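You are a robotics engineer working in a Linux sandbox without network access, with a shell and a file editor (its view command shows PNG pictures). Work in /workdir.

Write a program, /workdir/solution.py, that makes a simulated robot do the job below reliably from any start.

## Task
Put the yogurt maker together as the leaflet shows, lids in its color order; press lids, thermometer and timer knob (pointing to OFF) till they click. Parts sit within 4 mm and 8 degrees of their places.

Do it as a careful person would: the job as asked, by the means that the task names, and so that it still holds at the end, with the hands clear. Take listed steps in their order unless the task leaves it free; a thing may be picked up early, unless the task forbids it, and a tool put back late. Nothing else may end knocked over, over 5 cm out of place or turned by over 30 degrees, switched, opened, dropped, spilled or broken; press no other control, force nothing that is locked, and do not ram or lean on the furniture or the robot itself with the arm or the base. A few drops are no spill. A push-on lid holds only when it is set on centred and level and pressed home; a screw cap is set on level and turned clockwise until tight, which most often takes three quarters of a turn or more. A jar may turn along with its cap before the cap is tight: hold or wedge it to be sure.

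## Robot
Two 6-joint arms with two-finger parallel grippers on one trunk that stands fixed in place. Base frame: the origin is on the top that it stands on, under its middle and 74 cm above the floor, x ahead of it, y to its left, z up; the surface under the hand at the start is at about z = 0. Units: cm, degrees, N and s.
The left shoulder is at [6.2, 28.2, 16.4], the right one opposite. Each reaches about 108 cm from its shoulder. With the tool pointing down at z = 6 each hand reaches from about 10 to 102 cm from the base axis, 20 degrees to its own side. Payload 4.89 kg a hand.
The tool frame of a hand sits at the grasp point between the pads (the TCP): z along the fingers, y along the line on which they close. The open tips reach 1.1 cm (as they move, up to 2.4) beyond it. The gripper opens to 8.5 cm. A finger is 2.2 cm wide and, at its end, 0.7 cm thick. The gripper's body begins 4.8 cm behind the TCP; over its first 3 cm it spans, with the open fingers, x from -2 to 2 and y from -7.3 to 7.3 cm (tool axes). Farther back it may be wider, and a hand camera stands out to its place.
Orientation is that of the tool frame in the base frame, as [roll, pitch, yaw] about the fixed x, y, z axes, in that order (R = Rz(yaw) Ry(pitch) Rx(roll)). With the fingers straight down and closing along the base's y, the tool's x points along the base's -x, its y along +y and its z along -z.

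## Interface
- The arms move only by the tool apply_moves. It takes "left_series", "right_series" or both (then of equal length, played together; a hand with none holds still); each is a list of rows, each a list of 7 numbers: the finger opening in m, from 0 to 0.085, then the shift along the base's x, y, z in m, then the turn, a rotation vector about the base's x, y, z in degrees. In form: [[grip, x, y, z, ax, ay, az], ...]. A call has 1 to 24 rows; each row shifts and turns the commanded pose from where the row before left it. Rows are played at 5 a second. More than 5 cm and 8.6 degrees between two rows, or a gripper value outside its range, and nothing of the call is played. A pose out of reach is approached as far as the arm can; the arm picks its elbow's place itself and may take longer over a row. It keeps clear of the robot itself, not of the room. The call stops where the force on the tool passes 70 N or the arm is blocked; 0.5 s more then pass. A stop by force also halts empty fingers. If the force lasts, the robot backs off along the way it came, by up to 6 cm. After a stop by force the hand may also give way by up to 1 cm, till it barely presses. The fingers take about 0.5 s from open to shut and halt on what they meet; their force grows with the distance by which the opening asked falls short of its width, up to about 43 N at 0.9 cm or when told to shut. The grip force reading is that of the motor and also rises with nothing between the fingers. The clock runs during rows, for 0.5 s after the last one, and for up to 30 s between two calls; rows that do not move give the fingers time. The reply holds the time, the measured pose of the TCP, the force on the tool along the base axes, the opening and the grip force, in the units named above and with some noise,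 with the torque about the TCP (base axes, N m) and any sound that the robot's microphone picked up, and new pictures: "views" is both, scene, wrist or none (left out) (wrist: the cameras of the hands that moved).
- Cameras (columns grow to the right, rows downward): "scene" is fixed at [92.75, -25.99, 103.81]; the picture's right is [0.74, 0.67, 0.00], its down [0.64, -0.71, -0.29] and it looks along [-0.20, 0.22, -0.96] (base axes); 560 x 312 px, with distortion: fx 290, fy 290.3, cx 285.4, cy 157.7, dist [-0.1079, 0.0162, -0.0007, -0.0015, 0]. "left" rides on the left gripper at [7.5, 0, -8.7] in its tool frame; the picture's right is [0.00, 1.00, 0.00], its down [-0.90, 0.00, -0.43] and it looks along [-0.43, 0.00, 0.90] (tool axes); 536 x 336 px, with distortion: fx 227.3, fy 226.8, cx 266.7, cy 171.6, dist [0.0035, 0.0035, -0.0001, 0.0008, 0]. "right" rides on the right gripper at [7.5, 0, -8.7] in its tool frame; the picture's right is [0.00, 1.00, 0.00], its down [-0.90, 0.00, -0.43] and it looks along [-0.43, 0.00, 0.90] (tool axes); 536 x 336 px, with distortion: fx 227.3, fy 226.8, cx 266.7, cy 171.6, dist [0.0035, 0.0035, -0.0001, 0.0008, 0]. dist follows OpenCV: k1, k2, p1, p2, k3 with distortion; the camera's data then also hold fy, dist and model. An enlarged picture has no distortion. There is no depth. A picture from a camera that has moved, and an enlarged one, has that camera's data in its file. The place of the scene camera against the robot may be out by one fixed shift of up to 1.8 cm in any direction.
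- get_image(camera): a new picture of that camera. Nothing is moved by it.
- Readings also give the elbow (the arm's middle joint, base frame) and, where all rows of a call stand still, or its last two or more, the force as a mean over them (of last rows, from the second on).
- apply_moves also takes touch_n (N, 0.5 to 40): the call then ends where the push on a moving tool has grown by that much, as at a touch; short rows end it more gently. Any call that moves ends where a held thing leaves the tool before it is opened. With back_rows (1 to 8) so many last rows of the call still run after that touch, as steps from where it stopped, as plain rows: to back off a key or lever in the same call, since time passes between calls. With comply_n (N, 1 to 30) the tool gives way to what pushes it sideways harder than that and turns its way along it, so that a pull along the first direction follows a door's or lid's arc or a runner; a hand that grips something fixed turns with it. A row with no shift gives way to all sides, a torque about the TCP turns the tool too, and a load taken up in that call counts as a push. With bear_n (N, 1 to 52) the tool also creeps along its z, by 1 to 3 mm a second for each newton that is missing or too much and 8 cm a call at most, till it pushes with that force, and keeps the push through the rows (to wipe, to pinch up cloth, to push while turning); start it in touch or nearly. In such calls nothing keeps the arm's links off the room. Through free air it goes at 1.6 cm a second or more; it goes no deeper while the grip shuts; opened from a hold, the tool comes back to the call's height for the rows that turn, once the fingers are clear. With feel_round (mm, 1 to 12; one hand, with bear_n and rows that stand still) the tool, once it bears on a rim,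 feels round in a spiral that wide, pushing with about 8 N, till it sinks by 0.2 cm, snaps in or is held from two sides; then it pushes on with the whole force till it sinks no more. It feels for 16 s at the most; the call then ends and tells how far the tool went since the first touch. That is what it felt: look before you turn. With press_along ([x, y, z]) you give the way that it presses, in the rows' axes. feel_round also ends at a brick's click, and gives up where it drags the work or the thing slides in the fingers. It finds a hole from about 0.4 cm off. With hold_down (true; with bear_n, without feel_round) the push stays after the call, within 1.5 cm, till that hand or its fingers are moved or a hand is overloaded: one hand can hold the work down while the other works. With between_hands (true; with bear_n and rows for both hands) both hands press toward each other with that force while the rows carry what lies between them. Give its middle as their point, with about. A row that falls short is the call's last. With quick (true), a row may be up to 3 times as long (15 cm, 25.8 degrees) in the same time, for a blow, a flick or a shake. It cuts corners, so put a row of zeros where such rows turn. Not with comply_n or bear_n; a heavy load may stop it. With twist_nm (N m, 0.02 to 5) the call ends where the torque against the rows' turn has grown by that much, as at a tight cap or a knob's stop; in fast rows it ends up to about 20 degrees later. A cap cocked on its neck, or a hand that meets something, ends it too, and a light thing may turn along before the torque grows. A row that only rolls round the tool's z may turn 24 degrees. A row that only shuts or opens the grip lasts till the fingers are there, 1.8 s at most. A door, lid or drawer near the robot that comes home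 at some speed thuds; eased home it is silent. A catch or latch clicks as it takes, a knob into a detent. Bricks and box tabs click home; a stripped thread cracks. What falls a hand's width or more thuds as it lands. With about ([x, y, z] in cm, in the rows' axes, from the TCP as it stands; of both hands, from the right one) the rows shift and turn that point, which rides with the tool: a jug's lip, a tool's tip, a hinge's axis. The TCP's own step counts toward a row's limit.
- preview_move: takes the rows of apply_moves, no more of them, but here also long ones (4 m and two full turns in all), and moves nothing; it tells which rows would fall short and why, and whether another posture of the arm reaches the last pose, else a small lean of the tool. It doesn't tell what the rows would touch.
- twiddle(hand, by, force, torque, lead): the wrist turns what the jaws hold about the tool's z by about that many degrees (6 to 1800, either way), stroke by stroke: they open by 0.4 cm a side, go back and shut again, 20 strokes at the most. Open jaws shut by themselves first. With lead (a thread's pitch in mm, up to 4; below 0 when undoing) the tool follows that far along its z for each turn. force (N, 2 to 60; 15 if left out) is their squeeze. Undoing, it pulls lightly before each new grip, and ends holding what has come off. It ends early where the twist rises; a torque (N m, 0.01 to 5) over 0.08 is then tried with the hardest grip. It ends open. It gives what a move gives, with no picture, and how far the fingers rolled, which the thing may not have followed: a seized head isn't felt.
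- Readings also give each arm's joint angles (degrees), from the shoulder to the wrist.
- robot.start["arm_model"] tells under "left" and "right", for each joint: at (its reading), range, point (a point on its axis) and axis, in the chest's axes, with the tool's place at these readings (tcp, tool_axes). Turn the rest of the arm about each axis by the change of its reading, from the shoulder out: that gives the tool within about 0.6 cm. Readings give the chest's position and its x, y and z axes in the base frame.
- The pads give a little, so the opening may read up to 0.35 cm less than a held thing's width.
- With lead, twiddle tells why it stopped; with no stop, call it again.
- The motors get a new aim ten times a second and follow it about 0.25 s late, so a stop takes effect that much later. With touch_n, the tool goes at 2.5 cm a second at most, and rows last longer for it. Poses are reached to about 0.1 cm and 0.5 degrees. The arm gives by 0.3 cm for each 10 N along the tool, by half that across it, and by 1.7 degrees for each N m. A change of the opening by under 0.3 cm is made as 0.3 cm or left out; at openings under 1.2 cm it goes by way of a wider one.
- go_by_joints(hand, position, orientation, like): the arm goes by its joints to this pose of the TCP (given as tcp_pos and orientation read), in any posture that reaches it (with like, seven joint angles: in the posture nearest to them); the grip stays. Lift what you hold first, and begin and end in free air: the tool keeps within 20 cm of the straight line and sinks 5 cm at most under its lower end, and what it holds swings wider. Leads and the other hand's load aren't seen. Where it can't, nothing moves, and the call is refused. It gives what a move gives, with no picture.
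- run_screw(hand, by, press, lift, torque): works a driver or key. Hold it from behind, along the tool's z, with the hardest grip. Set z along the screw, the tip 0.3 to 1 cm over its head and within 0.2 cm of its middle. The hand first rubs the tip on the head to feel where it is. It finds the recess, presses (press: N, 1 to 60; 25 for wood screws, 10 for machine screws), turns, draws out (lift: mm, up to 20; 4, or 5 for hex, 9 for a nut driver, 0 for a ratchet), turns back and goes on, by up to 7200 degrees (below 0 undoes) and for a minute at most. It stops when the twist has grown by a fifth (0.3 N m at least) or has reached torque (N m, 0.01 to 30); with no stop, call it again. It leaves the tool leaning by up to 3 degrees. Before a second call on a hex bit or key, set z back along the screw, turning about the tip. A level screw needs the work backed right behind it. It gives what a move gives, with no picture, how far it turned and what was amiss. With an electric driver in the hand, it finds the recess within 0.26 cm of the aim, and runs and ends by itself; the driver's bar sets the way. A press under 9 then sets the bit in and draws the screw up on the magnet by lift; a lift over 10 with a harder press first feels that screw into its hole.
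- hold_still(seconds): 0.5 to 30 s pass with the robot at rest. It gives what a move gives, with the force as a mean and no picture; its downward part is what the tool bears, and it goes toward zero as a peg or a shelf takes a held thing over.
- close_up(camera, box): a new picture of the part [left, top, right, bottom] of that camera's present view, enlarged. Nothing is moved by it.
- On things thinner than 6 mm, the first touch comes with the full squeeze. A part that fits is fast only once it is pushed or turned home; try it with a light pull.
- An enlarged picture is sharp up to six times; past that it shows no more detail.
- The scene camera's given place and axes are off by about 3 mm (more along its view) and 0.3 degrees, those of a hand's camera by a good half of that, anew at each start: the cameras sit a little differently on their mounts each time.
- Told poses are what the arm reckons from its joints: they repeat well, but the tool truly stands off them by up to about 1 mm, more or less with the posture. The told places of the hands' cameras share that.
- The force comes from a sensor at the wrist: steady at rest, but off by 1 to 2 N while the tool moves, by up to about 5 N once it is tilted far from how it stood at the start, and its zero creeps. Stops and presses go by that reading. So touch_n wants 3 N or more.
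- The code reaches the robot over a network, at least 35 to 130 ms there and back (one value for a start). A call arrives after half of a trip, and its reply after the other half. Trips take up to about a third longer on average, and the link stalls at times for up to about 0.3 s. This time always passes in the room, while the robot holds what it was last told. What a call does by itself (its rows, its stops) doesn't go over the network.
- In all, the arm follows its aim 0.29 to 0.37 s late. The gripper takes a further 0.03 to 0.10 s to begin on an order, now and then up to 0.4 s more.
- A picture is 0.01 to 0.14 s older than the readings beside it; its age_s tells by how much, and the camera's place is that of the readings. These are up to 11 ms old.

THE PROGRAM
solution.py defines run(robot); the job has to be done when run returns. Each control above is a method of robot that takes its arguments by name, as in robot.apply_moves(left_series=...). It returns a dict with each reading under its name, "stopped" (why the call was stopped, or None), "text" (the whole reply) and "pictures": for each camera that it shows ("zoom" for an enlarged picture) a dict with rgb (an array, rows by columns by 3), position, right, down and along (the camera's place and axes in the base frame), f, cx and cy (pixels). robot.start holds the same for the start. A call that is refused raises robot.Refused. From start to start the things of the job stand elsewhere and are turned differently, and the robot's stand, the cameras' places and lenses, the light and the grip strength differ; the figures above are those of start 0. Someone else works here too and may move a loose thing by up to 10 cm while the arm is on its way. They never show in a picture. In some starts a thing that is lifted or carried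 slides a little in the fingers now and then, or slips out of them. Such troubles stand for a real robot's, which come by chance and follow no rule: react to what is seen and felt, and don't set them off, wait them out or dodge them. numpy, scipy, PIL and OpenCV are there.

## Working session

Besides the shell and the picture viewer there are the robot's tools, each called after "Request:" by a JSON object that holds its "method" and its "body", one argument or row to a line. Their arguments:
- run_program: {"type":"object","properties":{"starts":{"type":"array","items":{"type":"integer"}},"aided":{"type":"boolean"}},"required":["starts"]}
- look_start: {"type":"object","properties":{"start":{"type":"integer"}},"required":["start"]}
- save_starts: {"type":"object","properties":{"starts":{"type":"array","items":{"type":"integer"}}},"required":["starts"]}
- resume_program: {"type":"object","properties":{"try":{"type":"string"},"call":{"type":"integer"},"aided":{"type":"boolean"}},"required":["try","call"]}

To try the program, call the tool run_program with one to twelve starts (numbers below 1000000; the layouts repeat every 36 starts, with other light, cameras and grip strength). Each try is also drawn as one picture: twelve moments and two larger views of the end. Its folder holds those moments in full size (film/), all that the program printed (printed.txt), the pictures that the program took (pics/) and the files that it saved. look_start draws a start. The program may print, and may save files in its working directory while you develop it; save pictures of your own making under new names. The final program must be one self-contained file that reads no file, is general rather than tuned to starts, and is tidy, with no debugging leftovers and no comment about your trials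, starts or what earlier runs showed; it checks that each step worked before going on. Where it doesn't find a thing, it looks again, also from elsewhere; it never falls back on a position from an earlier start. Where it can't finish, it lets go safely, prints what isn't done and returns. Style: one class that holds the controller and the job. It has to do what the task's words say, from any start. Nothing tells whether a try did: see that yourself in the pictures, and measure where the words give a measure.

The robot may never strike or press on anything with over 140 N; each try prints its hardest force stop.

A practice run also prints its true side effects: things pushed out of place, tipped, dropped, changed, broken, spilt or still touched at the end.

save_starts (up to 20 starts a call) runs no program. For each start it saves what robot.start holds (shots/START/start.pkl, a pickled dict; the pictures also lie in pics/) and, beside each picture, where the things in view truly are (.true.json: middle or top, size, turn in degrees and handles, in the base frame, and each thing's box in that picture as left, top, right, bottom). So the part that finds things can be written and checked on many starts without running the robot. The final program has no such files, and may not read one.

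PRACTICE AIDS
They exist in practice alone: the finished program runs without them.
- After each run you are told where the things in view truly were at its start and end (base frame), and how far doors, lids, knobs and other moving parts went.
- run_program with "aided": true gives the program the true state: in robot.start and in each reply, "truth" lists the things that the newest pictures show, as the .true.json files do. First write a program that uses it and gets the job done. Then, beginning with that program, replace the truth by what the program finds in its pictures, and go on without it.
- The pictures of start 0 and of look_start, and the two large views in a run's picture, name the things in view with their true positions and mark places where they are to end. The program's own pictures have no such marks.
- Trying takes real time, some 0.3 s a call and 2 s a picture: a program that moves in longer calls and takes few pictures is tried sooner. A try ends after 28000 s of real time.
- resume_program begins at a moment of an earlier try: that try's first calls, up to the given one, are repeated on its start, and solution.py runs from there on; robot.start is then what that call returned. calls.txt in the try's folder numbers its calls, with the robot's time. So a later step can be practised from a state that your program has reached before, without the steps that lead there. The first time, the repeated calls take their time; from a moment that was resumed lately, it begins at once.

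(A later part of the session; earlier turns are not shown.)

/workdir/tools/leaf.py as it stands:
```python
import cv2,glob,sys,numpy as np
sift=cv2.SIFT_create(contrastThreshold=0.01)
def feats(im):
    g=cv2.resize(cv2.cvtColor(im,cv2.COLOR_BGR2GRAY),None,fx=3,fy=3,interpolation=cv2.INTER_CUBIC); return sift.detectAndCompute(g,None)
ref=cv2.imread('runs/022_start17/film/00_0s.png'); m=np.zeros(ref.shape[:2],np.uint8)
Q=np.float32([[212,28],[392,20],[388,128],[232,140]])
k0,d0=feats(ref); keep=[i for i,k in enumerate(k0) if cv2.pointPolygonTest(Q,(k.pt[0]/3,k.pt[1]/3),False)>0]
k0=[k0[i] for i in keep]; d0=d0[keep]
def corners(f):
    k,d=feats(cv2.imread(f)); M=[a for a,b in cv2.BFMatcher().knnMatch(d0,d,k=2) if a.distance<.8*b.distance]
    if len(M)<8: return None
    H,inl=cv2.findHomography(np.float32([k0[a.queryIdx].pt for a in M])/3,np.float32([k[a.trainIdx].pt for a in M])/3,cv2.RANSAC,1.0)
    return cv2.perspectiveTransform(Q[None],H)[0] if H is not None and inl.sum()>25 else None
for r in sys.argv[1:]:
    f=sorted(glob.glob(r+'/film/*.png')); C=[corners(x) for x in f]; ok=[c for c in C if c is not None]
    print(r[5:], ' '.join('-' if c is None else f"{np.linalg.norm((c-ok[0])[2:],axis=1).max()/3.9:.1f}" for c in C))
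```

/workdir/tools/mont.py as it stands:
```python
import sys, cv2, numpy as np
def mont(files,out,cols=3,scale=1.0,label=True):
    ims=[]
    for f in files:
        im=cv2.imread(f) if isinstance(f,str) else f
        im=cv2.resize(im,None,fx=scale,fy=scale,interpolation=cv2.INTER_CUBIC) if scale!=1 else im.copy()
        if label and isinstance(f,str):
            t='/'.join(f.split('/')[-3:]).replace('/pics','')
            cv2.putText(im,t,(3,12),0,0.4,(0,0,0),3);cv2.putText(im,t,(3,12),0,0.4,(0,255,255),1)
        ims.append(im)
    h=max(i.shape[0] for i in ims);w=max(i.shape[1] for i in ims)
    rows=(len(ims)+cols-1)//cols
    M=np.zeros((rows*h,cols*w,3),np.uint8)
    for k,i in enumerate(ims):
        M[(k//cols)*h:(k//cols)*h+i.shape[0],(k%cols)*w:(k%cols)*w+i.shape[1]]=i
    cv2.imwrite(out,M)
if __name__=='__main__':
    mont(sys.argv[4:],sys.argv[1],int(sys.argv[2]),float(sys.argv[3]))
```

Request:
{"method": "run_program", "body": {
  "starts": [192,193,194,195,196,197,199,200,201,202,203,204]
}}

```text
start 192: the program ran to its end; ended at 1037 s after 624 calls; force stops 0; side effects: none; picture: runs/059_start192/film.png
truly, at the start (base frame, cm): yogurt maker base middle [65.9, -11.9, 2.9], turned 93.0 degrees; jar rack middle [53.9, -40.7, 2.8], turned 92.0 degrees; yogurt jar middle [74.6, -47.6, 3.9], turned 92.0 degrees; yogurt jar middle [66.7, -48.0, 3.9], turned 92.0 degrees; yogurt jar middle [74.3, -39.7, 3.9], turned 92.0 degrees; yogurt jar middle [66.4, -40.1, 3.9], turned 92.0 degrees; yogurt jar middle [73.9, -31.8, 3.9], turned 92.0 degrees; yogurt jar middle [66.0, -32.2, 3.9], turned 92.0 degrees; clear cover middle [54.3, 17.8, 4.4], turned 88.0 degrees; red jar lid middle [67.1, 16.4, 1.1], turned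 88.0 degrees; red jar lid middle [75.1, 24.2, 1.1], turned 88.0 degrees; yellow jar lid middle [74.7, 8.2, 1.1], turned 88.0 degrees; yellow jar lid middle [67.4, 24.4, 1.1], turned 88.0 degrees; blue jar lid middle [74.9, 16.2, 1.1], turned 88.0 degrees; blue jar lid middle [66.9, 8.4, 1.1], turned 88.0 degrees; dial thermometer middle [74.9, 30.8, 2.2], turned 154.0 degrees
truly, at the end (base frame, cm): yogurt maker base middle [65.9, -11.9, 2.9], turned 93.0 degrees; jar rack middle [63.7, -12.0, 4.5], turned 93.0 degrees; yogurt jar middle [68.0, -19.1, 5.6], turned 57.0 degrees; yogurt jar middle [60.3, -19.5, 5.6], turned 138.0 degrees; yogurt jar middle [67.7, -12.0, 5.6], turned 133.0 degrees; yogurt jar middle [59.9, -12.2, 5.6], turned 134.0 degrees; yogurt jar middle [67.3, -4.7, 5.6], turned 178.0 degrees; yogurt jar middle [59.5, -5.0, 5.6], turned 94.0 degrees; clear cover middle [63.8, -12.0, 8.9], turned 93.0 degrees; red jar lid middle [60.3, -19.5, 8.7], turned 88.0 degrees; red jar lid middle [68.0, -19.1, 8.7], turned -127.0 degrees; yellow jar lid middle [67.7, -12.0, 8.7], turned 133.0 degrees; yellow jar lid middle [59.9, -12.2, 8.7], turned 88.0 degrees; blue jar lid middle [67.3, -4.7, 8.7], turned 88.0 degrees; blue jar lid middle [59.5, -5.0, 8.7], turned 88.0 degrees; dial thermometer middle [63.4, -4.8, 9.7], turned 93.0 degrees

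start 193: the program ran to its end; ended at 936 s after 587 calls; force stops 0; side effects: none; picture: runs/059_start193/film.png
truly, at the start (base frame, cm): yogurt maker base middle [59.0, -11.0, 2.9], turned 90.0 degrees; jar rack middle [49.3, -39.7, 2.8], turned 92.0 degrees; yogurt jar middle [70.0, -46.8, 3.9], turned 92.0 degrees; yogurt jar middle [62.1, -47.1, 3.9], turned 92.0 degrees; yogurt jar middle [69.7, -38.9, 3.9], turned 92.0 degrees; yogurt jar middle [61.8, -39.2, 3.9], turned 92.0 degrees; yogurt jar middle [69.4, -31.0, 3.9], turned 92.0 degrees; yogurt jar middle [61.5, -31.3, 3.9], turned 92.0 degrees; clear cover middle [49.6, 17.0, 4.4], turned 91.0 degrees; red jar lid middle [62.5, 16.1, 1.1], turned 91.0 degrees; red jar lid middle [70.3, 24.2, 1.1], turned 91.0 degrees; yellow jar lid middle [71.2, 7.4, 1.1], turned -66.0 degrees; yellow jar lid middle [62.5, 24.1, 1.1], turned 91.0 degrees; blue jar lid middle [70.3, 16.2, 1.1], turned 91.0 degrees; blue jar lid middle [62.6, 8.1, 1.1], turned 91.0 degrees; dial thermometer middle [67.5, 30.9, 3.4], turned 91.0 degrees
truly, at the end (base frame, cm): yogurt maker base middle [59.0, -11.0, 2.9], turned 90.0 degrees; jar rack middle [56.9, -10.9, 4.5], turned -90.0 degrees; yogurt jar middle [60.9, -18.1, 5.6], turned 52.0 degrees; yogurt jar middle [53.0, -18.1, 5.6], turned 132.0 degrees; yogurt jar middle [60.9, -10.9, 5.6], turned 136.0 degrees; yogurt jar middle [53.1, -10.9, 5.6], turned 132.0 degrees; yogurt jar middle [60.8, -3.8, 5.6], turned 178.0 degrees; yogurt jar middle [53.1, -3.9, 5.6], turned 89.0 degrees; clear cover middle [57.0, -11.0, 8.9], turned 90.0 degrees; red jar lid middle [53.0, -18.1, 8.7], turned 91.0 degrees; red jar lid middle [60.9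, -18.1, 8.7], turned 120.0 degrees; yellow jar lid middle [53.1, -10.9, 8.7], turned -78.0 degrees; yellow jar lid middle [60.9, -10.9, 8.7], turned 80.0 degrees; blue jar lid middle [60.8, -3.8, 8.7], turned 91.0 degrees; blue jar lid middle [53.1, -3.9, 8.7], turned 91.0 degrees; dial thermometer middle [57.0, -3.9, 9.7], turned 89.0 degrees
Trying again: the jar slipped out of the fingers

start 194: the program ran to its end; ended at 978 s after 592 calls; force stops 0; side effects: none; picture: runs/059_start194/film.png
truly, at the start (base frame, cm): yogurt maker base middle [60.5, 4.4, 2.9], turned 87.0 degrees; jar rack middle [48.6, -23.2, 2.8], turned 90.0 degrees; yogurt jar middle [69.1, -30.9, 3.9], turned 90.0 degrees; yogurt jar middle [61.2, -31.0, 3.9], turned 90.0 degrees; yogurt jar middle [69.0, -23.0, 3.9], turned 90.0 degrees; yogurt jar middle [61.1, -23.1, 3.9], turned 90.0 degrees; yogurt jar middle [69.0, -15.1, 3.9], turned 90.0 degrees; yogurt jar middle [60.4, -16.6, 3.9], turned -2.0 degrees; clear cover middle [49.2, 32.9, 4.4], turned 93.0 degrees; red jar lid middle [62.1, 32.6, 1.1], turned 93.0 degrees; red jar lid middle [69.4, 41.0, 1.1], turned 93.0 degrees; yellow jar lid middle [70.3, 25.0, 1.1], turned 93.0 degrees; yellow jar lid middle [61.6, 40.6, 1.1], turned 93.0 degrees; blue jar lid middle [69.9, 33.0, 1.1], turned 93.0 degrees; blue jar lid middle [62.5, 24.6, 1.1], turned 93.0 degrees; dial thermometer middle [63.3, 47.3, 2.2], turned -143.0 degrees
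truly, at the end (base frame, cm): yogurt maker base middle [60.5, 4.4, 2.9], turned 87.0 degrees; jar rack middle [58.5, 4.6, 4.5], turned -93.0 degrees; yogurt jar middle [62.1, -2.8, 5.6], turned 50.0 degrees; yogurt jar middle [54.3, -2.4, 5.6], turned 130.0 degrees; yogurt jar middle [62.3, 4.3, 5.6], turned 132.0 degrees; yogurt jar middle [54.7, 4.7, 5.6], turned 125.0 degrees; yogurt jar middle [62.7, 11.6, 5.6], turned 165.0 degrees; yogurt jar middle [55.0, 11.9, 5.6], turned -2.0 degrees; clear cover middle [58.5, 4.6, 8.9], turned 87.0 degrees; red jar lid middle [62.1, -2.8, 8.7], turned 93.0 degrees; red jar lid middle [54.3, -2.4, 8.7], turned 124.0 degrees; yellow jar lid middle [62.3, 4.3, 8.7], turned 123.0 degrees; yellow jar lid middle [54.7, 4.7, 8.7], turned 83.0 degrees; blue jar lid middle [62.7, 11.6, 8.7], turned 93.0 degrees; blue jar lid middle [55.0, 11.9, 8.7], turned 93.0 degrees; dial thermometer middle [58.9, 11.8, 9.7], turned 86.0 degrees

start 195: the program ran to its end; ended at 977 s after 603 calls; force stops 0; side effects: none; picture: runs/059_start195/film.png
truly, at the start (base frame, cm): yogurt maker base middle [48.0, 3.6, 2.9], turned -87.0 degrees; jar rack middle [39.7, -27.4, 2.8], turned 96.0 degrees; yogurt jar middle [60.8, -33.2, 3.9], turned 96.0 degrees; yogurt jar middle [52.9, -34.0, 3.9], turned 96.0 degrees; yogurt jar middle [58.9, -24.7, 3.9], turned -149.0 degrees; yogurt jar middle [52.2, -26.1, 3.9], turned 96.0 degrees; yogurt jar middle [59.3, -17.5, 3.9], turned 96.0 degrees; yogurt jar middle [51.4, -18.2, 3.9], turned 96.0 degrees; clear cover middle [39.3, 32.0, 4.4], turned 90.0 degrees; red jar lid middle [52.2, 31.0, 1.1], turned 90.0 degrees; red jar lid middle [60.0, 39.0, 1.1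], turned 90.0 degrees; yellow jar lid middle [60.0, 23.0, 1.1], turned 90.0 degrees; yellow jar lid middle [51.5, 40.6, 1.1], turned -3.0 degrees; blue jar lid middle [60.0, 31.0, 1.1], turned 90.0 degrees; blue jar lid middle [52.2, 23.0, 1.1], turned 90.0 degrees; dial thermometer middle [57.3, 45.8, 3.4], turned 90.0 degrees
truly, at the end (base frame, cm): yogurt maker base middle [48.0, 3.6, 2.9], turned -87.0 degrees; jar rack middle [50.1, 3.7, 4.5], turned 93.0 degrees; yogurt jar middle [54.4, -3.3, 5.6], turned 56.0 degrees; yogurt jar middle [46.7, -3.7, 5.6], turned 141.0 degrees; yogurt jar middle [46.3, 3.6, 5.6], turned -123.0 degrees; yogurt jar middle [54.1, 3.9, 5.6], turned 136.0 degrees; yogurt jar middle [53.7, 11.2, 5.6], turned 101.0 degrees; yogurt jar middle [46.0, 10.6, 5.6], turned 96.0 degrees; clear cover middle [50.1, 3.7, 8.9], turned -87.0 degrees; red jar lid middle [53.7, 11.2, 8.7], turned 90.0 degrees; red jar lid middle [46.0, 10.6, 8.7], turned 145.0 degrees; yellow jar lid middle [46.3, 3.6, 8.7], turned 140.0 degrees; yellow jar lid middle [54.1, 3.9, 8.7], turned -78.0 degrees; blue jar lid middle [54.4, -3.3, 8.7], turned 90.0 degrees; blue jar lid middle [46.7, -3.7, 8.7], turned 120.0 degrees; dial thermometer middle [50.5, -3.5, 9.7], turned -88.0 degrees
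Trying again: the yellow lid is not between the pads

start 196: the program ran to its end; ended at 842 s after 546 calls; force stops 0; side effects: none; picture: runs/059_start196/film.png
truly, at the start (base frame, cm): yogurt maker base middle [48.6, -0.1, 2.9], turned 93.0 degrees; jar rack middle [39.7, -29.8, 2.8], turned 92.0 degrees; yogurt jar middle [60.3, -37.0, 3.9], turned 92.0 degrees; yogurt jar middle [52.4, -37.2, 3.9], turned 92.0 degrees; yogurt jar middle [60.1, -29.1, 3.9], turned 92.0 degrees; yogurt jar middle [52.2, -29.3, 3.9], turned 92.0 degrees; yogurt jar middle [59.9, -21.2, 3.9], turned 92.0 degrees; yogurt jar middle [52.0, -21.4, 3.9], turned 92.0 degrees; clear cover middle [39.3, 27.0, 4.4], turned 90.0 degrees; red jar lid middle [52.2, 26.0, 1.1], turned 90.0 degrees; red jar lid middle [60.0, 34.0, 1.1], turned 90.0 degrees; yellow jar lid middle [60.0, 18.0, 1.1], turned 90.0 degrees; yellow jar lid middle [52.2, 34.0, 1.1], turned 90.0 degrees; blue jar lid middle [60.0, 26.0, 1.1], turned 90.0 degrees; blue jar lid middle [52.2, 18.0, 1.1], turned 90.0 degrees; dial thermometer middle [57.3, 40.8, 3.4], turned 90.0 degrees
truly, at the end (base frame, cm): yogurt maker base middle [48.6, -0.1, 2.9], turned 93.0 degrees; jar rack middle [46.5, -0.2, 4.5], turned 93.0 degrees; yogurt jar middle [50.6, -7.1, 5.6], turned 52.0 degrees; yogurt jar middle [43.1, -7.6, 5.6], turned 138.0 degrees; yogurt jar middle [50.4, -0.1, 5.6], turned 132.0 degrees; yogurt jar middle [42.6, -0.4, 5.6], turned 131.0 degrees; yogurt jar middle [50.0, 7.2, 5.6], turned 177.0 degrees; yogurt jar middle [42.3, 6.8, 5.6], turned 93.0 degrees; clear cover middle [46.5, -0.2, 8.9], turned 92.0 degrees; red jar lid middle [43.1, -7.6, 8.7], turned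 90.0 degrees; red jar lid middle [50.6, -7.1, 8.7], turned 140.0 degrees; yellow jar lid middle [50.4, -0.1, 8.7], turned 55.0 degrees; yellow jar lid middle [42.6, -0.4, 8.7], turned 90.0 degrees; blue jar lid middle [42.3, 6.8, 8.7], turned 90.0 degrees; blue jar lid middle [50.0, 7.2, 8.7], turned 135.0 degrees; dial thermometer middle [46.2, 7.0, 9.7], turned 92.0 degrees

start 197: the program ran to its end; ended at 855 s after 554 calls; force stops 0; side effects: none; picture: runs/059_start197/film.png
truly, at the start (base frame, cm): yogurt maker base middle [52.0, 8.9, 2.9], turned -4.0 degrees; jar rack middle [39.5, -20.3, 2.8], turned 97.0 degrees; yogurt jar middle [60.4, -24.7, 3.9], turned 10.0 degrees; yogurt jar middle [52.9, -26.5, 3.9], turned 97.0 degrees; yogurt jar middle [59.8, -17.7, 3.9], turned 97.0 degrees; yogurt jar middle [51.9, -18.7, 3.9], turned 97.0 degrees; yogurt jar middle [58.8, -9.9, 3.9], turned 97.0 degrees; yogurt jar middle [50.7, -9.8, 3.9], turned 24.0 degrees; clear cover middle [39.3, 37.0, 4.4], turned 90.0 degrees; red jar lid middle [52.2, 36.0, 1.1], turned 90.0 degrees; red jar lid middle [60.0, 44.0, 1.1], turned 90.0 degrees; yellow jar lid middle [60.0, 28.0, 1.1], turned 90.0 degrees; yellow jar lid middle [52.2, 44.0, 1.1], turned 90.0 degrees; blue jar lid middle [60.0, 36.0, 1.1], turned 90.0 degrees; blue jar lid middle [52.2, 28.0, 1.1], turned 90.0 degrees; dial thermometer middle [57.3, 50.8, 3.4], turned 90.0 degrees
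truly, at the end (base frame, cm): yogurt maker base middle [52.1, 8.9, 2.9], turned -4.0 degrees; jar rack middle [52.2, 11.0, 4.5], turned 176.0 degrees; yogurt jar middle [52.2, 7.1, 5.6], turned 6.0 degrees; yogurt jar middle [59.1, 6.6, 5.6], turned 43.0 degrees; yogurt jar middle [59.6, 14.4, 5.6], turned 176.0 degrees; yogurt jar middle [44.8, 7.6, 5.6], turned 178.0 degrees; yogurt jar middle [52.5, 14.9, 5.6], turned 127.0 degrees; yogurt jar middle [45.3, 15.4, 5.6], turned -7.0 degrees; clear cover middle [52.2, 11.0, 8.9], turned -4.0 degrees; red jar lid middle [45.3, 15.4, 8.7], turned 91.0 degrees; red jar lid middle [44.8, 7.6, 8.7], turned 30.0 degrees; yellow jar lid middle [52.5, 14.9, 8.7], turned 122.0 degrees; yellow jar lid middle [52.2, 7.1, 8.7], turned 90.0 degrees; blue jar lid middle [59.1, 6.6, 8.7], turned 90.0 degrees; blue jar lid middle [59.6, 14.4, 8.7], turned 99.0 degrees; dial thermometer middle [59.4, 10.5, 9.8], turned -4.0 degrees

start 199: the program ran to its end; ended at 965 s after 614 calls; force stops 0; side effects: none; picture: runs/059_start199/film.png
truly, at the start (base frame, cm): yogurt maker base middle [54.0, 4.0, 2.9], turned 90.0 degrees; jar rack middle [43.7, -23.9, 2.8], turned 91.0 degrees; yogurt jar middle [64.1, -31.5, 3.9], turned 91.0 degrees; yogurt jar middle [56.2, -31.6, 3.9], turned 91.0 degrees; yogurt jar middle [64.1, -23.6, 3.9], turned 91.0 degrees; yogurt jar middle [56.2, -23.7, 3.9], turned 91.0 degrees; yogurt jar middle [64.0, -15.7, 3.9], turned 91.0 degrees; yogurt jar middle [56.1, -15.8, 3.9], turned 91.0 degrees; clear cover middle [44.3, 32.0, 4.4], turned 90.0 degrees; red jar lid middle [57.2, 31.0, 1.1], turned 90.0 degrees; red jar lid middle [65.0, 39.0, 1.1], turned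 90.0 degrees; yellow jar lid middle [65.0, 23.0, 1.1], turned 90.0 degrees; yellow jar lid middle [57.2, 39.0, 1.1], turned 90.0 degrees; blue jar lid middle [65.0, 31.0, 1.1], turned 90.0 degrees; blue jar lid middle [57.2, 23.0, 1.1], turned 90.0 degrees; dial thermometer middle [67.9, 45.0, 2.2], turned -74.0 degrees
truly, at the end (base frame, cm): yogurt maker base middle [54.0, 4.0, 2.9], turned 90.0 degrees; jar rack middle [51.9, 4.0, 4.5], turned -90.0 degrees; yogurt jar middle [55.7, -3.1, 5.6], turned 50.0 degrees; yogurt jar middle [48.0, -3.1, 5.6], turned 131.0 degrees; yogurt jar middle [56.0, 3.9, 5.6], turned 131.0 degrees; yogurt jar middle [48.0, 3.9, 5.6], turned 132.0 degrees; yogurt jar middle [55.9, 11.2, 5.6], turned 172.0 degrees; yogurt jar middle [48.1, 11.1, 5.6], turned 86.0 degrees; clear cover middle [51.9, 3.9, 8.9], turned 90.0 degrees; red jar lid middle [55.7, -3.1, 8.7], turned 115.0 degrees; red jar lid middle [48.0, -3.1, 8.7], turned 35.0 degrees; yellow jar lid middle [48.0, 3.9, 8.7], turned 125.0 degrees; yellow jar lid middle [56.0, 3.9, 8.7], turned 90.0 degrees; blue jar lid middle [55.9, 11.2, 8.7], turned 89.0 degrees; blue jar lid middle [48.1, 11.1, 8.7], turned 130.0 degrees; dial thermometer middle [51.9, 11.1, 9.7], turned 90.0 degrees

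start 200: the program ran to its end; ended at 967 s after 588 calls; force stops 0; side effects: none; picture: runs/059_start200/film.png
truly, at the start (base frame, cm): yogurt maker base middle [66.2, -1.9, 2.9], turned 88.0 degrees; jar rack middle [54.6, -29.1, 2.8], turned 89.0 degrees; yogurt jar middle [75.0, -37.1, 3.9], turned 89.0 degrees; yogurt jar middle [67.1, -37.0, 3.9], turned 89.0 degrees; yogurt jar middle [75.0, -29.2, 3.9], turned 89.0 degrees; yogurt jar middle [67.1, -29.1, 3.9], turned 89.0 degrees; yogurt jar middle [75.1, -21.3, 3.9], turned 89.0 degrees; yogurt jar middle [67.6, -20.1, 3.9], turned 8.0 degrees; clear cover middle [54.3, 27.0, 4.4], turned 90.0 degrees; red jar lid middle [67.2, 26.0, 1.1], turned 90.0 degrees; red jar lid middle [75.0, 34.0, 1.1], turned 90.0 degrees; yellow jar lid middle [75.0, 18.0, 1.1], turned 90.0 degrees; yellow jar lid middle [67.2, 34.0, 1.1], turned 90.0 degrees; blue jar lid middle [75.0, 26.0, 1.1], turned 90.0 degrees; blue jar lid middle [67.2, 18.0, 1.1], turned 90.0 degrees; dial thermometer middle [72.3, 40.8, 3.4], turned 90.0 degrees
truly, at the end (base frame, cm): yogurt maker base middle [66.2, -1.9, 2.9], turned 88.0 degrees; jar rack middle [64.1, -1.8, 4.5], turned 88.0 degrees; yogurt jar middle [67.8, -9.2, 5.6], turned 49.0 degrees; yogurt jar middle [59.9, -8.9, 5.6], turned 125.0 degrees; yogurt jar middle [68.1, -2.0, 5.6], turned 130.0 degrees; yogurt jar middle [60.3, -1.7, 5.6], turned 130.0 degrees; yogurt jar middle [68.4, 5.1, 5.6], turned 165.0 degrees; yogurt jar middle [60.5, 5.6, 5.6], turned -67.0 degrees; clear cover middle [64.1, -1.7, 8.9], turned 87.0 degrees; red jar lid middle [67.8, -9.2, 8.7], turned 90.0 degrees; red jar lid middle [59.9, -8.9, 8.7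], turned 30.0 degrees; yellow jar lid middle [68.1, -2.0, 8.7], turned 125.0 degrees; yellow jar lid middle [60.3, -1.7, 8.7], turned 80.0 degrees; blue jar lid middle [60.5, 5.6, 8.7], turned 90.0 degrees; blue jar lid middle [68.4, 5.1, 8.7], turned 90.0 degrees; dial thermometer middle [64.4, 5.4, 9.8], turned 87.0 degrees
Trying again: the yellow lid is not where it was
Trying again: something is in the hand's way

start 201: the program ran to its end; ended at 967 s after 582 calls; force stops 0; side effects: none; picture: runs/059_start201/film.png
truly, at the start (base frame, cm): yogurt maker base middle [56.0, -6.6, 2.9], turned 89.0 degrees; jar rack middle [43.9, -32.8, 2.8], turned 90.0 degrees; yogurt jar middle [64.4, -40.5, 3.9], turned 90.0 degrees; yogurt jar middle [56.5, -40.6, 3.9], turned 90.0 degrees; yogurt jar middle [62.5, -31.3, 3.9], turned -178.0 degrees; yogurt jar middle [56.4, -32.7, 3.9], turned 90.0 degrees; yogurt jar middle [64.3, -24.7, 3.9], turned 90.0 degrees; yogurt jar middle [56.4, -24.8, 3.9], turned 90.0 degrees; clear cover middle [44.6, 22.2, 4.4], turned 93.0 degrees; red jar lid middle [57.5, 21.9, 1.1], turned 93.0 degrees; red jar lid middle [66.0, 29.7, 1.1], turned 168.0 degrees; yellow jar lid middle [65.7, 14.3, 1.1], turned 93.0 degrees; yellow jar lid middle [57.1, 29.9, 1.1], turned 93.0 degrees; blue jar lid middle [65.3, 22.3, 1.1], turned 93.0 degrees; blue jar lid middle [58.0, 13.9, 1.1], turned 93.0 degrees; dial thermometer middle [55.9, 36.6, 2.2], turned 161.0 degrees
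truly, at the end (base frame, cm): yogurt maker base middle [56.0, -6.6, 2.9], turned 89.0 degrees; jar rack middle [54.0, -6.6, 4.5], turned -91.0 degrees; yogurt jar middle [57.9, -6.7, 5.6], turned 126.0 degrees; yogurt jar middle [57.9, -13.8, 5.6], turned 55.0 degrees; yogurt jar middle [49.9, -13.7, 5.6], turned -133.0 degrees; yogurt jar middle [50.0, -6.6, 5.6], turned 50.0 degrees; yogurt jar middle [57.8, 0.5, 5.6], turned 95.0 degrees; yogurt jar middle [50.1, 0.6, 5.6], turned 91.0 degrees; clear cover middle [53.8, -6.5, 8.9], turned 89.0 degrees; red jar lid middle [57.9, -13.8, 8.7], turned 93.0 degrees; red jar lid middle [49.9, -13.7, 8.7], turned -147.0 degrees; yellow jar lid middle [50.0, -6.6, 8.7], turned 128.0 degrees; yellow jar lid middle [57.9, -6.7, 8.7], turned 118.0 degrees; blue jar lid middle [57.8, 0.5, 8.7], turned 93.0 degrees; blue jar lid middle [50.1, 0.6, 8.7], turned 93.0 degrees; dial thermometer middle [53.9, 0.7, 9.7], turned 88.0 degrees
Trying again: something is in the hand's way

start 202: the program ran to its end; ended at 893 s after 563 calls; force stops 0; side effects: none; picture: runs/059_start202/film.png
truly, at the start (base frame, cm): yogurt maker base middle [52.5, -11.8, 2.9], turned 89.0 degrees; jar rack middle [38.3, -39.5, 2.8], turned 91.0 degrees; yogurt jar middle [58.8, -47.1, 3.9], turned 91.0 degrees; yogurt jar middle [50.9, -47.2, 3.9], turned 91.0 degrees; yogurt jar middle [58.7, -39.2, 3.9], turned 91.0 degrees; yogurt jar middle [50.8, -39.3, 3.9], turned 91.0 degrees; yogurt jar middle [58.6, -31.3, 3.9], turned 91.0 degrees; yogurt jar middle [50.7, -31.4, 3.9], turned 91.0 degrees; clear cover middle [39.3, 17.0, 4.4], turned 90.0 degrees; red jar lid middle [52.2, 16.0, 1.1], turned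 90.0 degrees; red jar lid middle [60.0, 24.0, 1.1], turned 90.0 degrees; yellow jar lid middle [60.0, 8.0, 1.1], turned 90.0 degrees; yellow jar lid middle [52.2, 24.0, 1.1], turned 90.0 degrees; blue jar lid middle [60.0, 16.0, 1.1], turned 90.0 degrees; blue jar lid middle [52.2, 8.0, 1.1], turned 90.0 degrees; dial thermometer middle [57.3, 30.8, 3.4], turned 90.0 degrees
truly, at the end (base frame, cm): yogurt maker base middle [52.5, -11.8, 2.9], turned 89.0 degrees; jar rack middle [50.4, -11.7, 4.5], turned -91.0 degrees; yogurt jar middle [54.2, -19.0, 5.6], turned 50.0 degrees; yogurt jar middle [46.4, -18.8, 5.6], turned 131.0 degrees; yogurt jar middle [54.4, -11.7, 5.6], turned 87.0 degrees; yogurt jar middle [46.5, -11.7, 5.6], turned 135.0 degrees; yogurt jar middle [54.5, -4.7, 5.6], turned 171.0 degrees; yogurt jar middle [46.6, -4.5, 5.6], turned 91.0 degrees; clear cover middle [50.3, -11.7, 8.9], turned 89.0 degrees; red jar lid middle [54.2, -19.0, 8.7], turned 115.0 degrees; red jar lid middle [46.4, -18.8, 8.7], turned 125.0 degrees; yellow jar lid middle [46.5, -11.7, 8.7], turned 54.0 degrees; yellow jar lid middle [54.4, -11.7, 8.7], turned 90.0 degrees; blue jar lid middle [54.5, -4.7, 8.7], turned 125.0 degrees; blue jar lid middle [46.6, -4.5, 8.7], turned 90.0 degrees; dial thermometer middle [50.5, -4.5, 9.7], turned 88.0 degrees
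Trying again: the jar is not where it was

start 203: the program ran to its end; ended at 885 s after 556 calls; force stops 0; side effects: none; picture: runs/059_start203/film.png
truly, at the start (base frame, cm): yogurt maker base middle [60.9, -0.4, 2.9], turned 89.0 degrees; jar rack middle [49.3, -28.9, 2.8], turned 86.0 degrees; yogurt jar middle [69.1, -37.9, 3.9], turned 86.0 degrees; yogurt jar middle [61.3, -37.4, 3.9], turned 86.0 degrees; yogurt jar middle [69.6, -30.1, 3.9], turned 86.0 degrees; yogurt jar middle [61.7, -29.6, 3.9], turned 86.0 degrees; yogurt jar middle [70.1, -22.2, 3.9], turned 86.0 degrees; yogurt jar middle [62.2, -21.7, 3.9], turned 86.0 degrees; clear cover middle [49.3, 27.0, 4.4], turned 90.0 degrees; red jar lid middle [62.2, 26.0, 1.1], turned 90.0 degrees; red jar lid middle [70.0, 34.0, 1.1], turned 90.0 degrees; yellow jar lid middle [70.0, 18.0, 1.1], turned 90.0 degrees; yellow jar lid middle [62.2, 34.0, 1.1], turned 90.0 degrees; blue jar lid middle [70.0, 26.0, 1.1], turned 90.0 degrees; blue jar lid middle [62.2, 18.0, 1.1], turned 90.0 degrees; dial thermometer middle [67.3, 40.8, 3.4], turned 90.0 degrees
truly, at the end (base frame, cm): yogurt maker base middle [60.9, -0.4, 2.9], turned 89.0 degrees; jar rack middle [58.9, -0.4, 4.5], turned 89.0 degrees; yogurt jar middle [62.7, -7.7, 5.6], turned 46.0 degrees; yogurt jar middle [55.0, -7.5, 5.6], turned 126.0 degrees; yogurt jar middle [62.8, -0.4, 5.6], turned 45.0 degrees; yogurt jar middle [55.0, -0.4, 5.6], turned 47.0 degrees; yogurt jar middle [63.0, 6.7, 5.6], turned 85.0 degrees; yogurt jar middle [55.1, 6.8, 5.6], turned 1.0 degrees; clear cover middle [58.9, -0.3, 8.9], turned 89.0 degrees; red jar lid middle [62.7, -7.7, 8.7], turned 115.0 degrees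; red jar lid middle [55.0, -7.5, 8.7], turned 125.0 degrees; yellow jar lid middle [55.0, -0.4, 8.7], turned 145.0 degrees; yellow jar lid middle [62.8, -0.4, 8.7], turned 98.0 degrees; blue jar lid middle [63.0, 6.7, 8.7], turned 90.0 degrees; blue jar lid middle [55.1, 6.8, 8.7], turned 135.0 degrees; dial thermometer middle [59.0, 6.9, 9.7], turned 89.0 degrees

start 204: the program ran to its end; ended at 1032 s after 611 calls; force stops 0; side effects: none; picture: runs/059_start204/film.png
truly, at the start (base frame, cm): yogurt maker base middle [48.8, -2.3, 2.9], turned -179.0 degrees; jar rack middle [39.3, -28.5, 2.8], turned 90.0 degrees; yogurt jar middle [59.7, -36.3, 3.9], turned 90.0 degrees; yogurt jar middle [51.8, -36.3, 3.9], turned 90.0 degrees; yogurt jar middle [59.7, -28.4, 3.9], turned 90.0 degrees; yogurt jar middle [51.8, -28.4, 3.9], turned 90.0 degrees; yogurt jar middle [59.7, -20.5, 3.9], turned 90.0 degrees; yogurt jar middle [51.8, -20.5, 3.9], turned 90.0 degrees; clear cover middle [39.3, 27.0, 4.4], turned 90.0 degrees; red jar lid middle [52.2, 26.0, 1.1], turned 90.0 degrees; red jar lid middle [60.0, 34.0, 1.1], turned 90.0 degrees; yellow jar lid middle [60.0, 18.0, 1.1], turned 90.0 degrees; yellow jar lid middle [52.2, 34.0, 1.1], turned 90.0 degrees; blue jar lid middle [60.0, 26.0, 1.1], turned 90.0 degrees; blue jar lid middle [52.2, 18.0, 1.1], turned 90.0 degrees; dial thermometer middle [57.3, 40.8, 3.4], turned 90.0 degrees
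truly, at the end (base frame, cm): yogurt maker base middle [48.8, -2.3, 2.9], turned -179.0 degrees; jar rack middle [48.9, -4.3, 4.5], turned 1.0 degrees; yogurt jar middle [56.2, -8.0, 5.6], turned 46.0 degrees; yogurt jar middle [49.1, -8.2, 5.6], turned 90.0 degrees; yogurt jar middle [41.9, -8.4, 5.6], turned -180.0 degrees; yogurt jar middle [56.0, -0.1, 5.6], turned -180.0 degrees; yogurt jar middle [48.9, -0.4, 5.6], turned 48.0 degrees; yogurt jar middle [41.7, -0.5, 5.6], turned 55.0 degrees; clear cover middle [48.9, -4.4, 8.9], turned -179.0 degrees; red jar lid middle [56.2, -8.0, 8.7], turned 90.0 degrees; red jar lid middle [56.0, -0.1, 8.7], turned 125.0 degrees; yellow jar lid middle [49.1, -8.2, 8.7], turned 120.0 degrees; yellow jar lid middle [48.9, -0.4, 8.7], turned 90.0 degrees; blue jar lid middle [41.7, -0.5, 8.7], turned 35.0 degrees; blue jar lid middle [41.9, -8.4, 8.7], turned 90.0 degrees; dial thermometer middle [41.7, -4.5, 9.7], turned 176.0 degrees
Trying again: the jar slipped out of the fingers
```

```bash
cd /workdir && python3 tools/leaf.py runs/059_* ; ls runs | tail -15; ls runs/059_start192 runs/059_start192/film; wc -l solution.py
```

```text
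059_start192 0.0 0.3 0.3 0.2 0.3 0.4 0.2 0.3 - - 2.7 2.6
059_start193 0.0 0.1 0.1 0.8 0.4 0.2 0.1 0.2 0.2 0.3 0.1 0.1
059_start194 0.0 0.5 0.2 0.3 0.3 0.2 0.1 0.3 0.1 0.1 0.2 0.0
059_start195 0.0 2.1 2.1 2.5 2.2 2.1 2.0 2.0 - - 2.5 2.5
059_start196 0.0 - 2.6 - - 2.7 - 3.6 - 2.3 2.9 2.5
059_start197 0.0 - - - - - - - - - - 2.7
059_start199 0.0 0.4 0.2 0.1 0.3 - 0.3 0.1 0.1 0.2 0.1 0.6
059_start200 0.0 0.2 0.2 0.4 0.5 0.4 0.4 0.2 0.1 - 0.3 0.1
059_start201 0.0 0.3 0.1 0.2 0.2 0.8 0.2 0.2 0.1 0.1 0.1 0.1
059_start202 0.0 - - 2.0 1.9 - 2.0 2.1 1.6 1.5 1.8 1.5
059_start203 0.0 0.6 0.3 0.2 0.1 - 0.2 0.2 0.5 0.4 0.2 0.1
059_start204 0.0 1.8 - 1.9 1.9 - 1.9 1.9 2.0 - 2.1 2.0
056_start181
057_start190
058_start181
059_start192
059_start193
059_start194
059_start195
059_start196
059_start197
059_start199
059_start200
059_start201
059_start202
059_start203
059_start204
runs/059_start192:
calls.txt
film
film.png
pics
printed.txt
solution.py

runs/059_start192/film:
00_0s.png
01_46s.png
02_89s.png
03_128s.png
04_181s.png
05_252s.png
06_315s.png
07_448s.png
08_621s.png
09_768s.png
10_902s.png
11_1037s.png
1351 solution.py
```

```bash
cd /workdir && python3 tools/mont.py /tmp/m192.png 2 1.5 runs/059_start192/film/00_0s.png runs/059_start192/film/11_1037s.png runs/059_start197/film/00_0s.png runs/059_start197/film/11_*.png && cat runs/059_start192/printed.txt | tail -20
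```

```text
(no output)
```

View /tmp/m192.png

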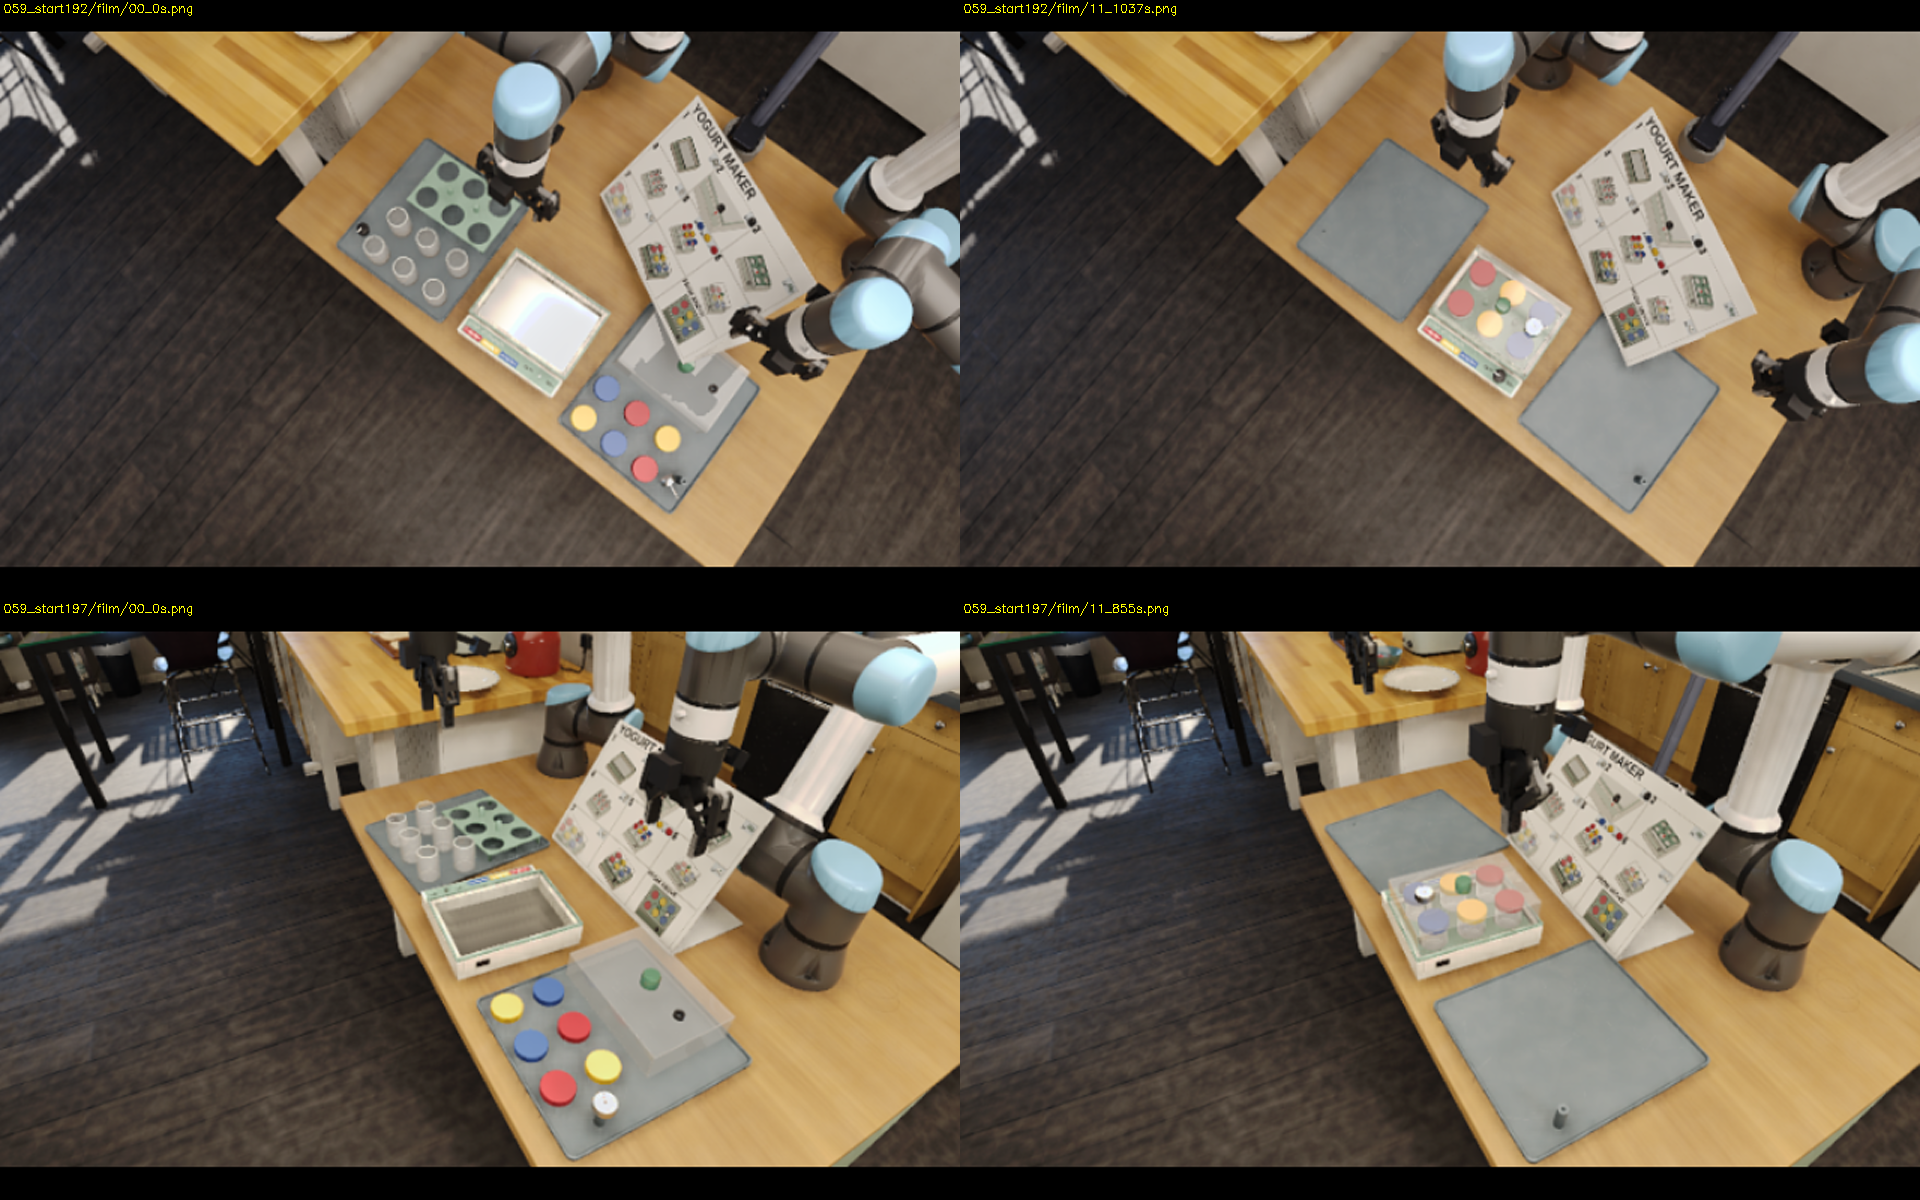

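```bash
cd /workdir && cmp solution.py runs/059_start192/solution.py && echo same; grep -n -i -E "start [0-9]|trial|earlier run|debug|TODO|open\(|imwrite|pickle|truth|np\.save|layout" solution.py; grep -n "^class \|^def \|^import\|^from" solution.py; python3 -m pyflakes solution.py 2>/dev/null | head
```

```text
same
645:        trials = np.random.default_rng(0).uniform(-1, 1, (min(20000, 300 * 3 ** loose.sum()), 6)).astype(np.float32)
649:            score = -0.01 * share * len(views) * (trials ** 2 @ loose)
654:                blur = max(1.5, 2.4 * np.mean(np.linalg.norm(slopes, axis=0)) / len(trials) ** (1 / loose.sum()))
657:                columns = np.clip(np.rint(2 * trials @ slopes).astype(int) + width // 2, 0, width - 1)
659:            pose = nudged(pose, limit * trials[np.argmax(score)], axes, pivot)
7:from itertools import cycle, product
8:from types import SimpleNamespace
10:import cv2
11:import numpy as np
12:from scipy.ndimage import gaussian_filter1d
13:from scipy.optimize import least_squares
14:from scipy.spatial.transform import Rotation
82:def turn(axis, angle):
86:def frame(position=(0, 0, 0), rotation=None, yaw=0.0):
93:def carry(pose, points):
97:def heading(vector):
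101:def wrap(angle):
105:def tilt(pose):
109:def tipped(pose):
113:def unrolled(pose):
118:def apart(a, b):
123:def ramp(x, low, high):
127:def downward(yaw):
132:def leaning(yaw, lean):
137:def tip_reach(gap):
142:def lifted(pose, height):
146:def backed(tool, distance):
150:def nudged(pose, step, axes, pivot):
156:def inverse(pose):
160:class YogurtMakerJob:
1350:def run(robot):
```

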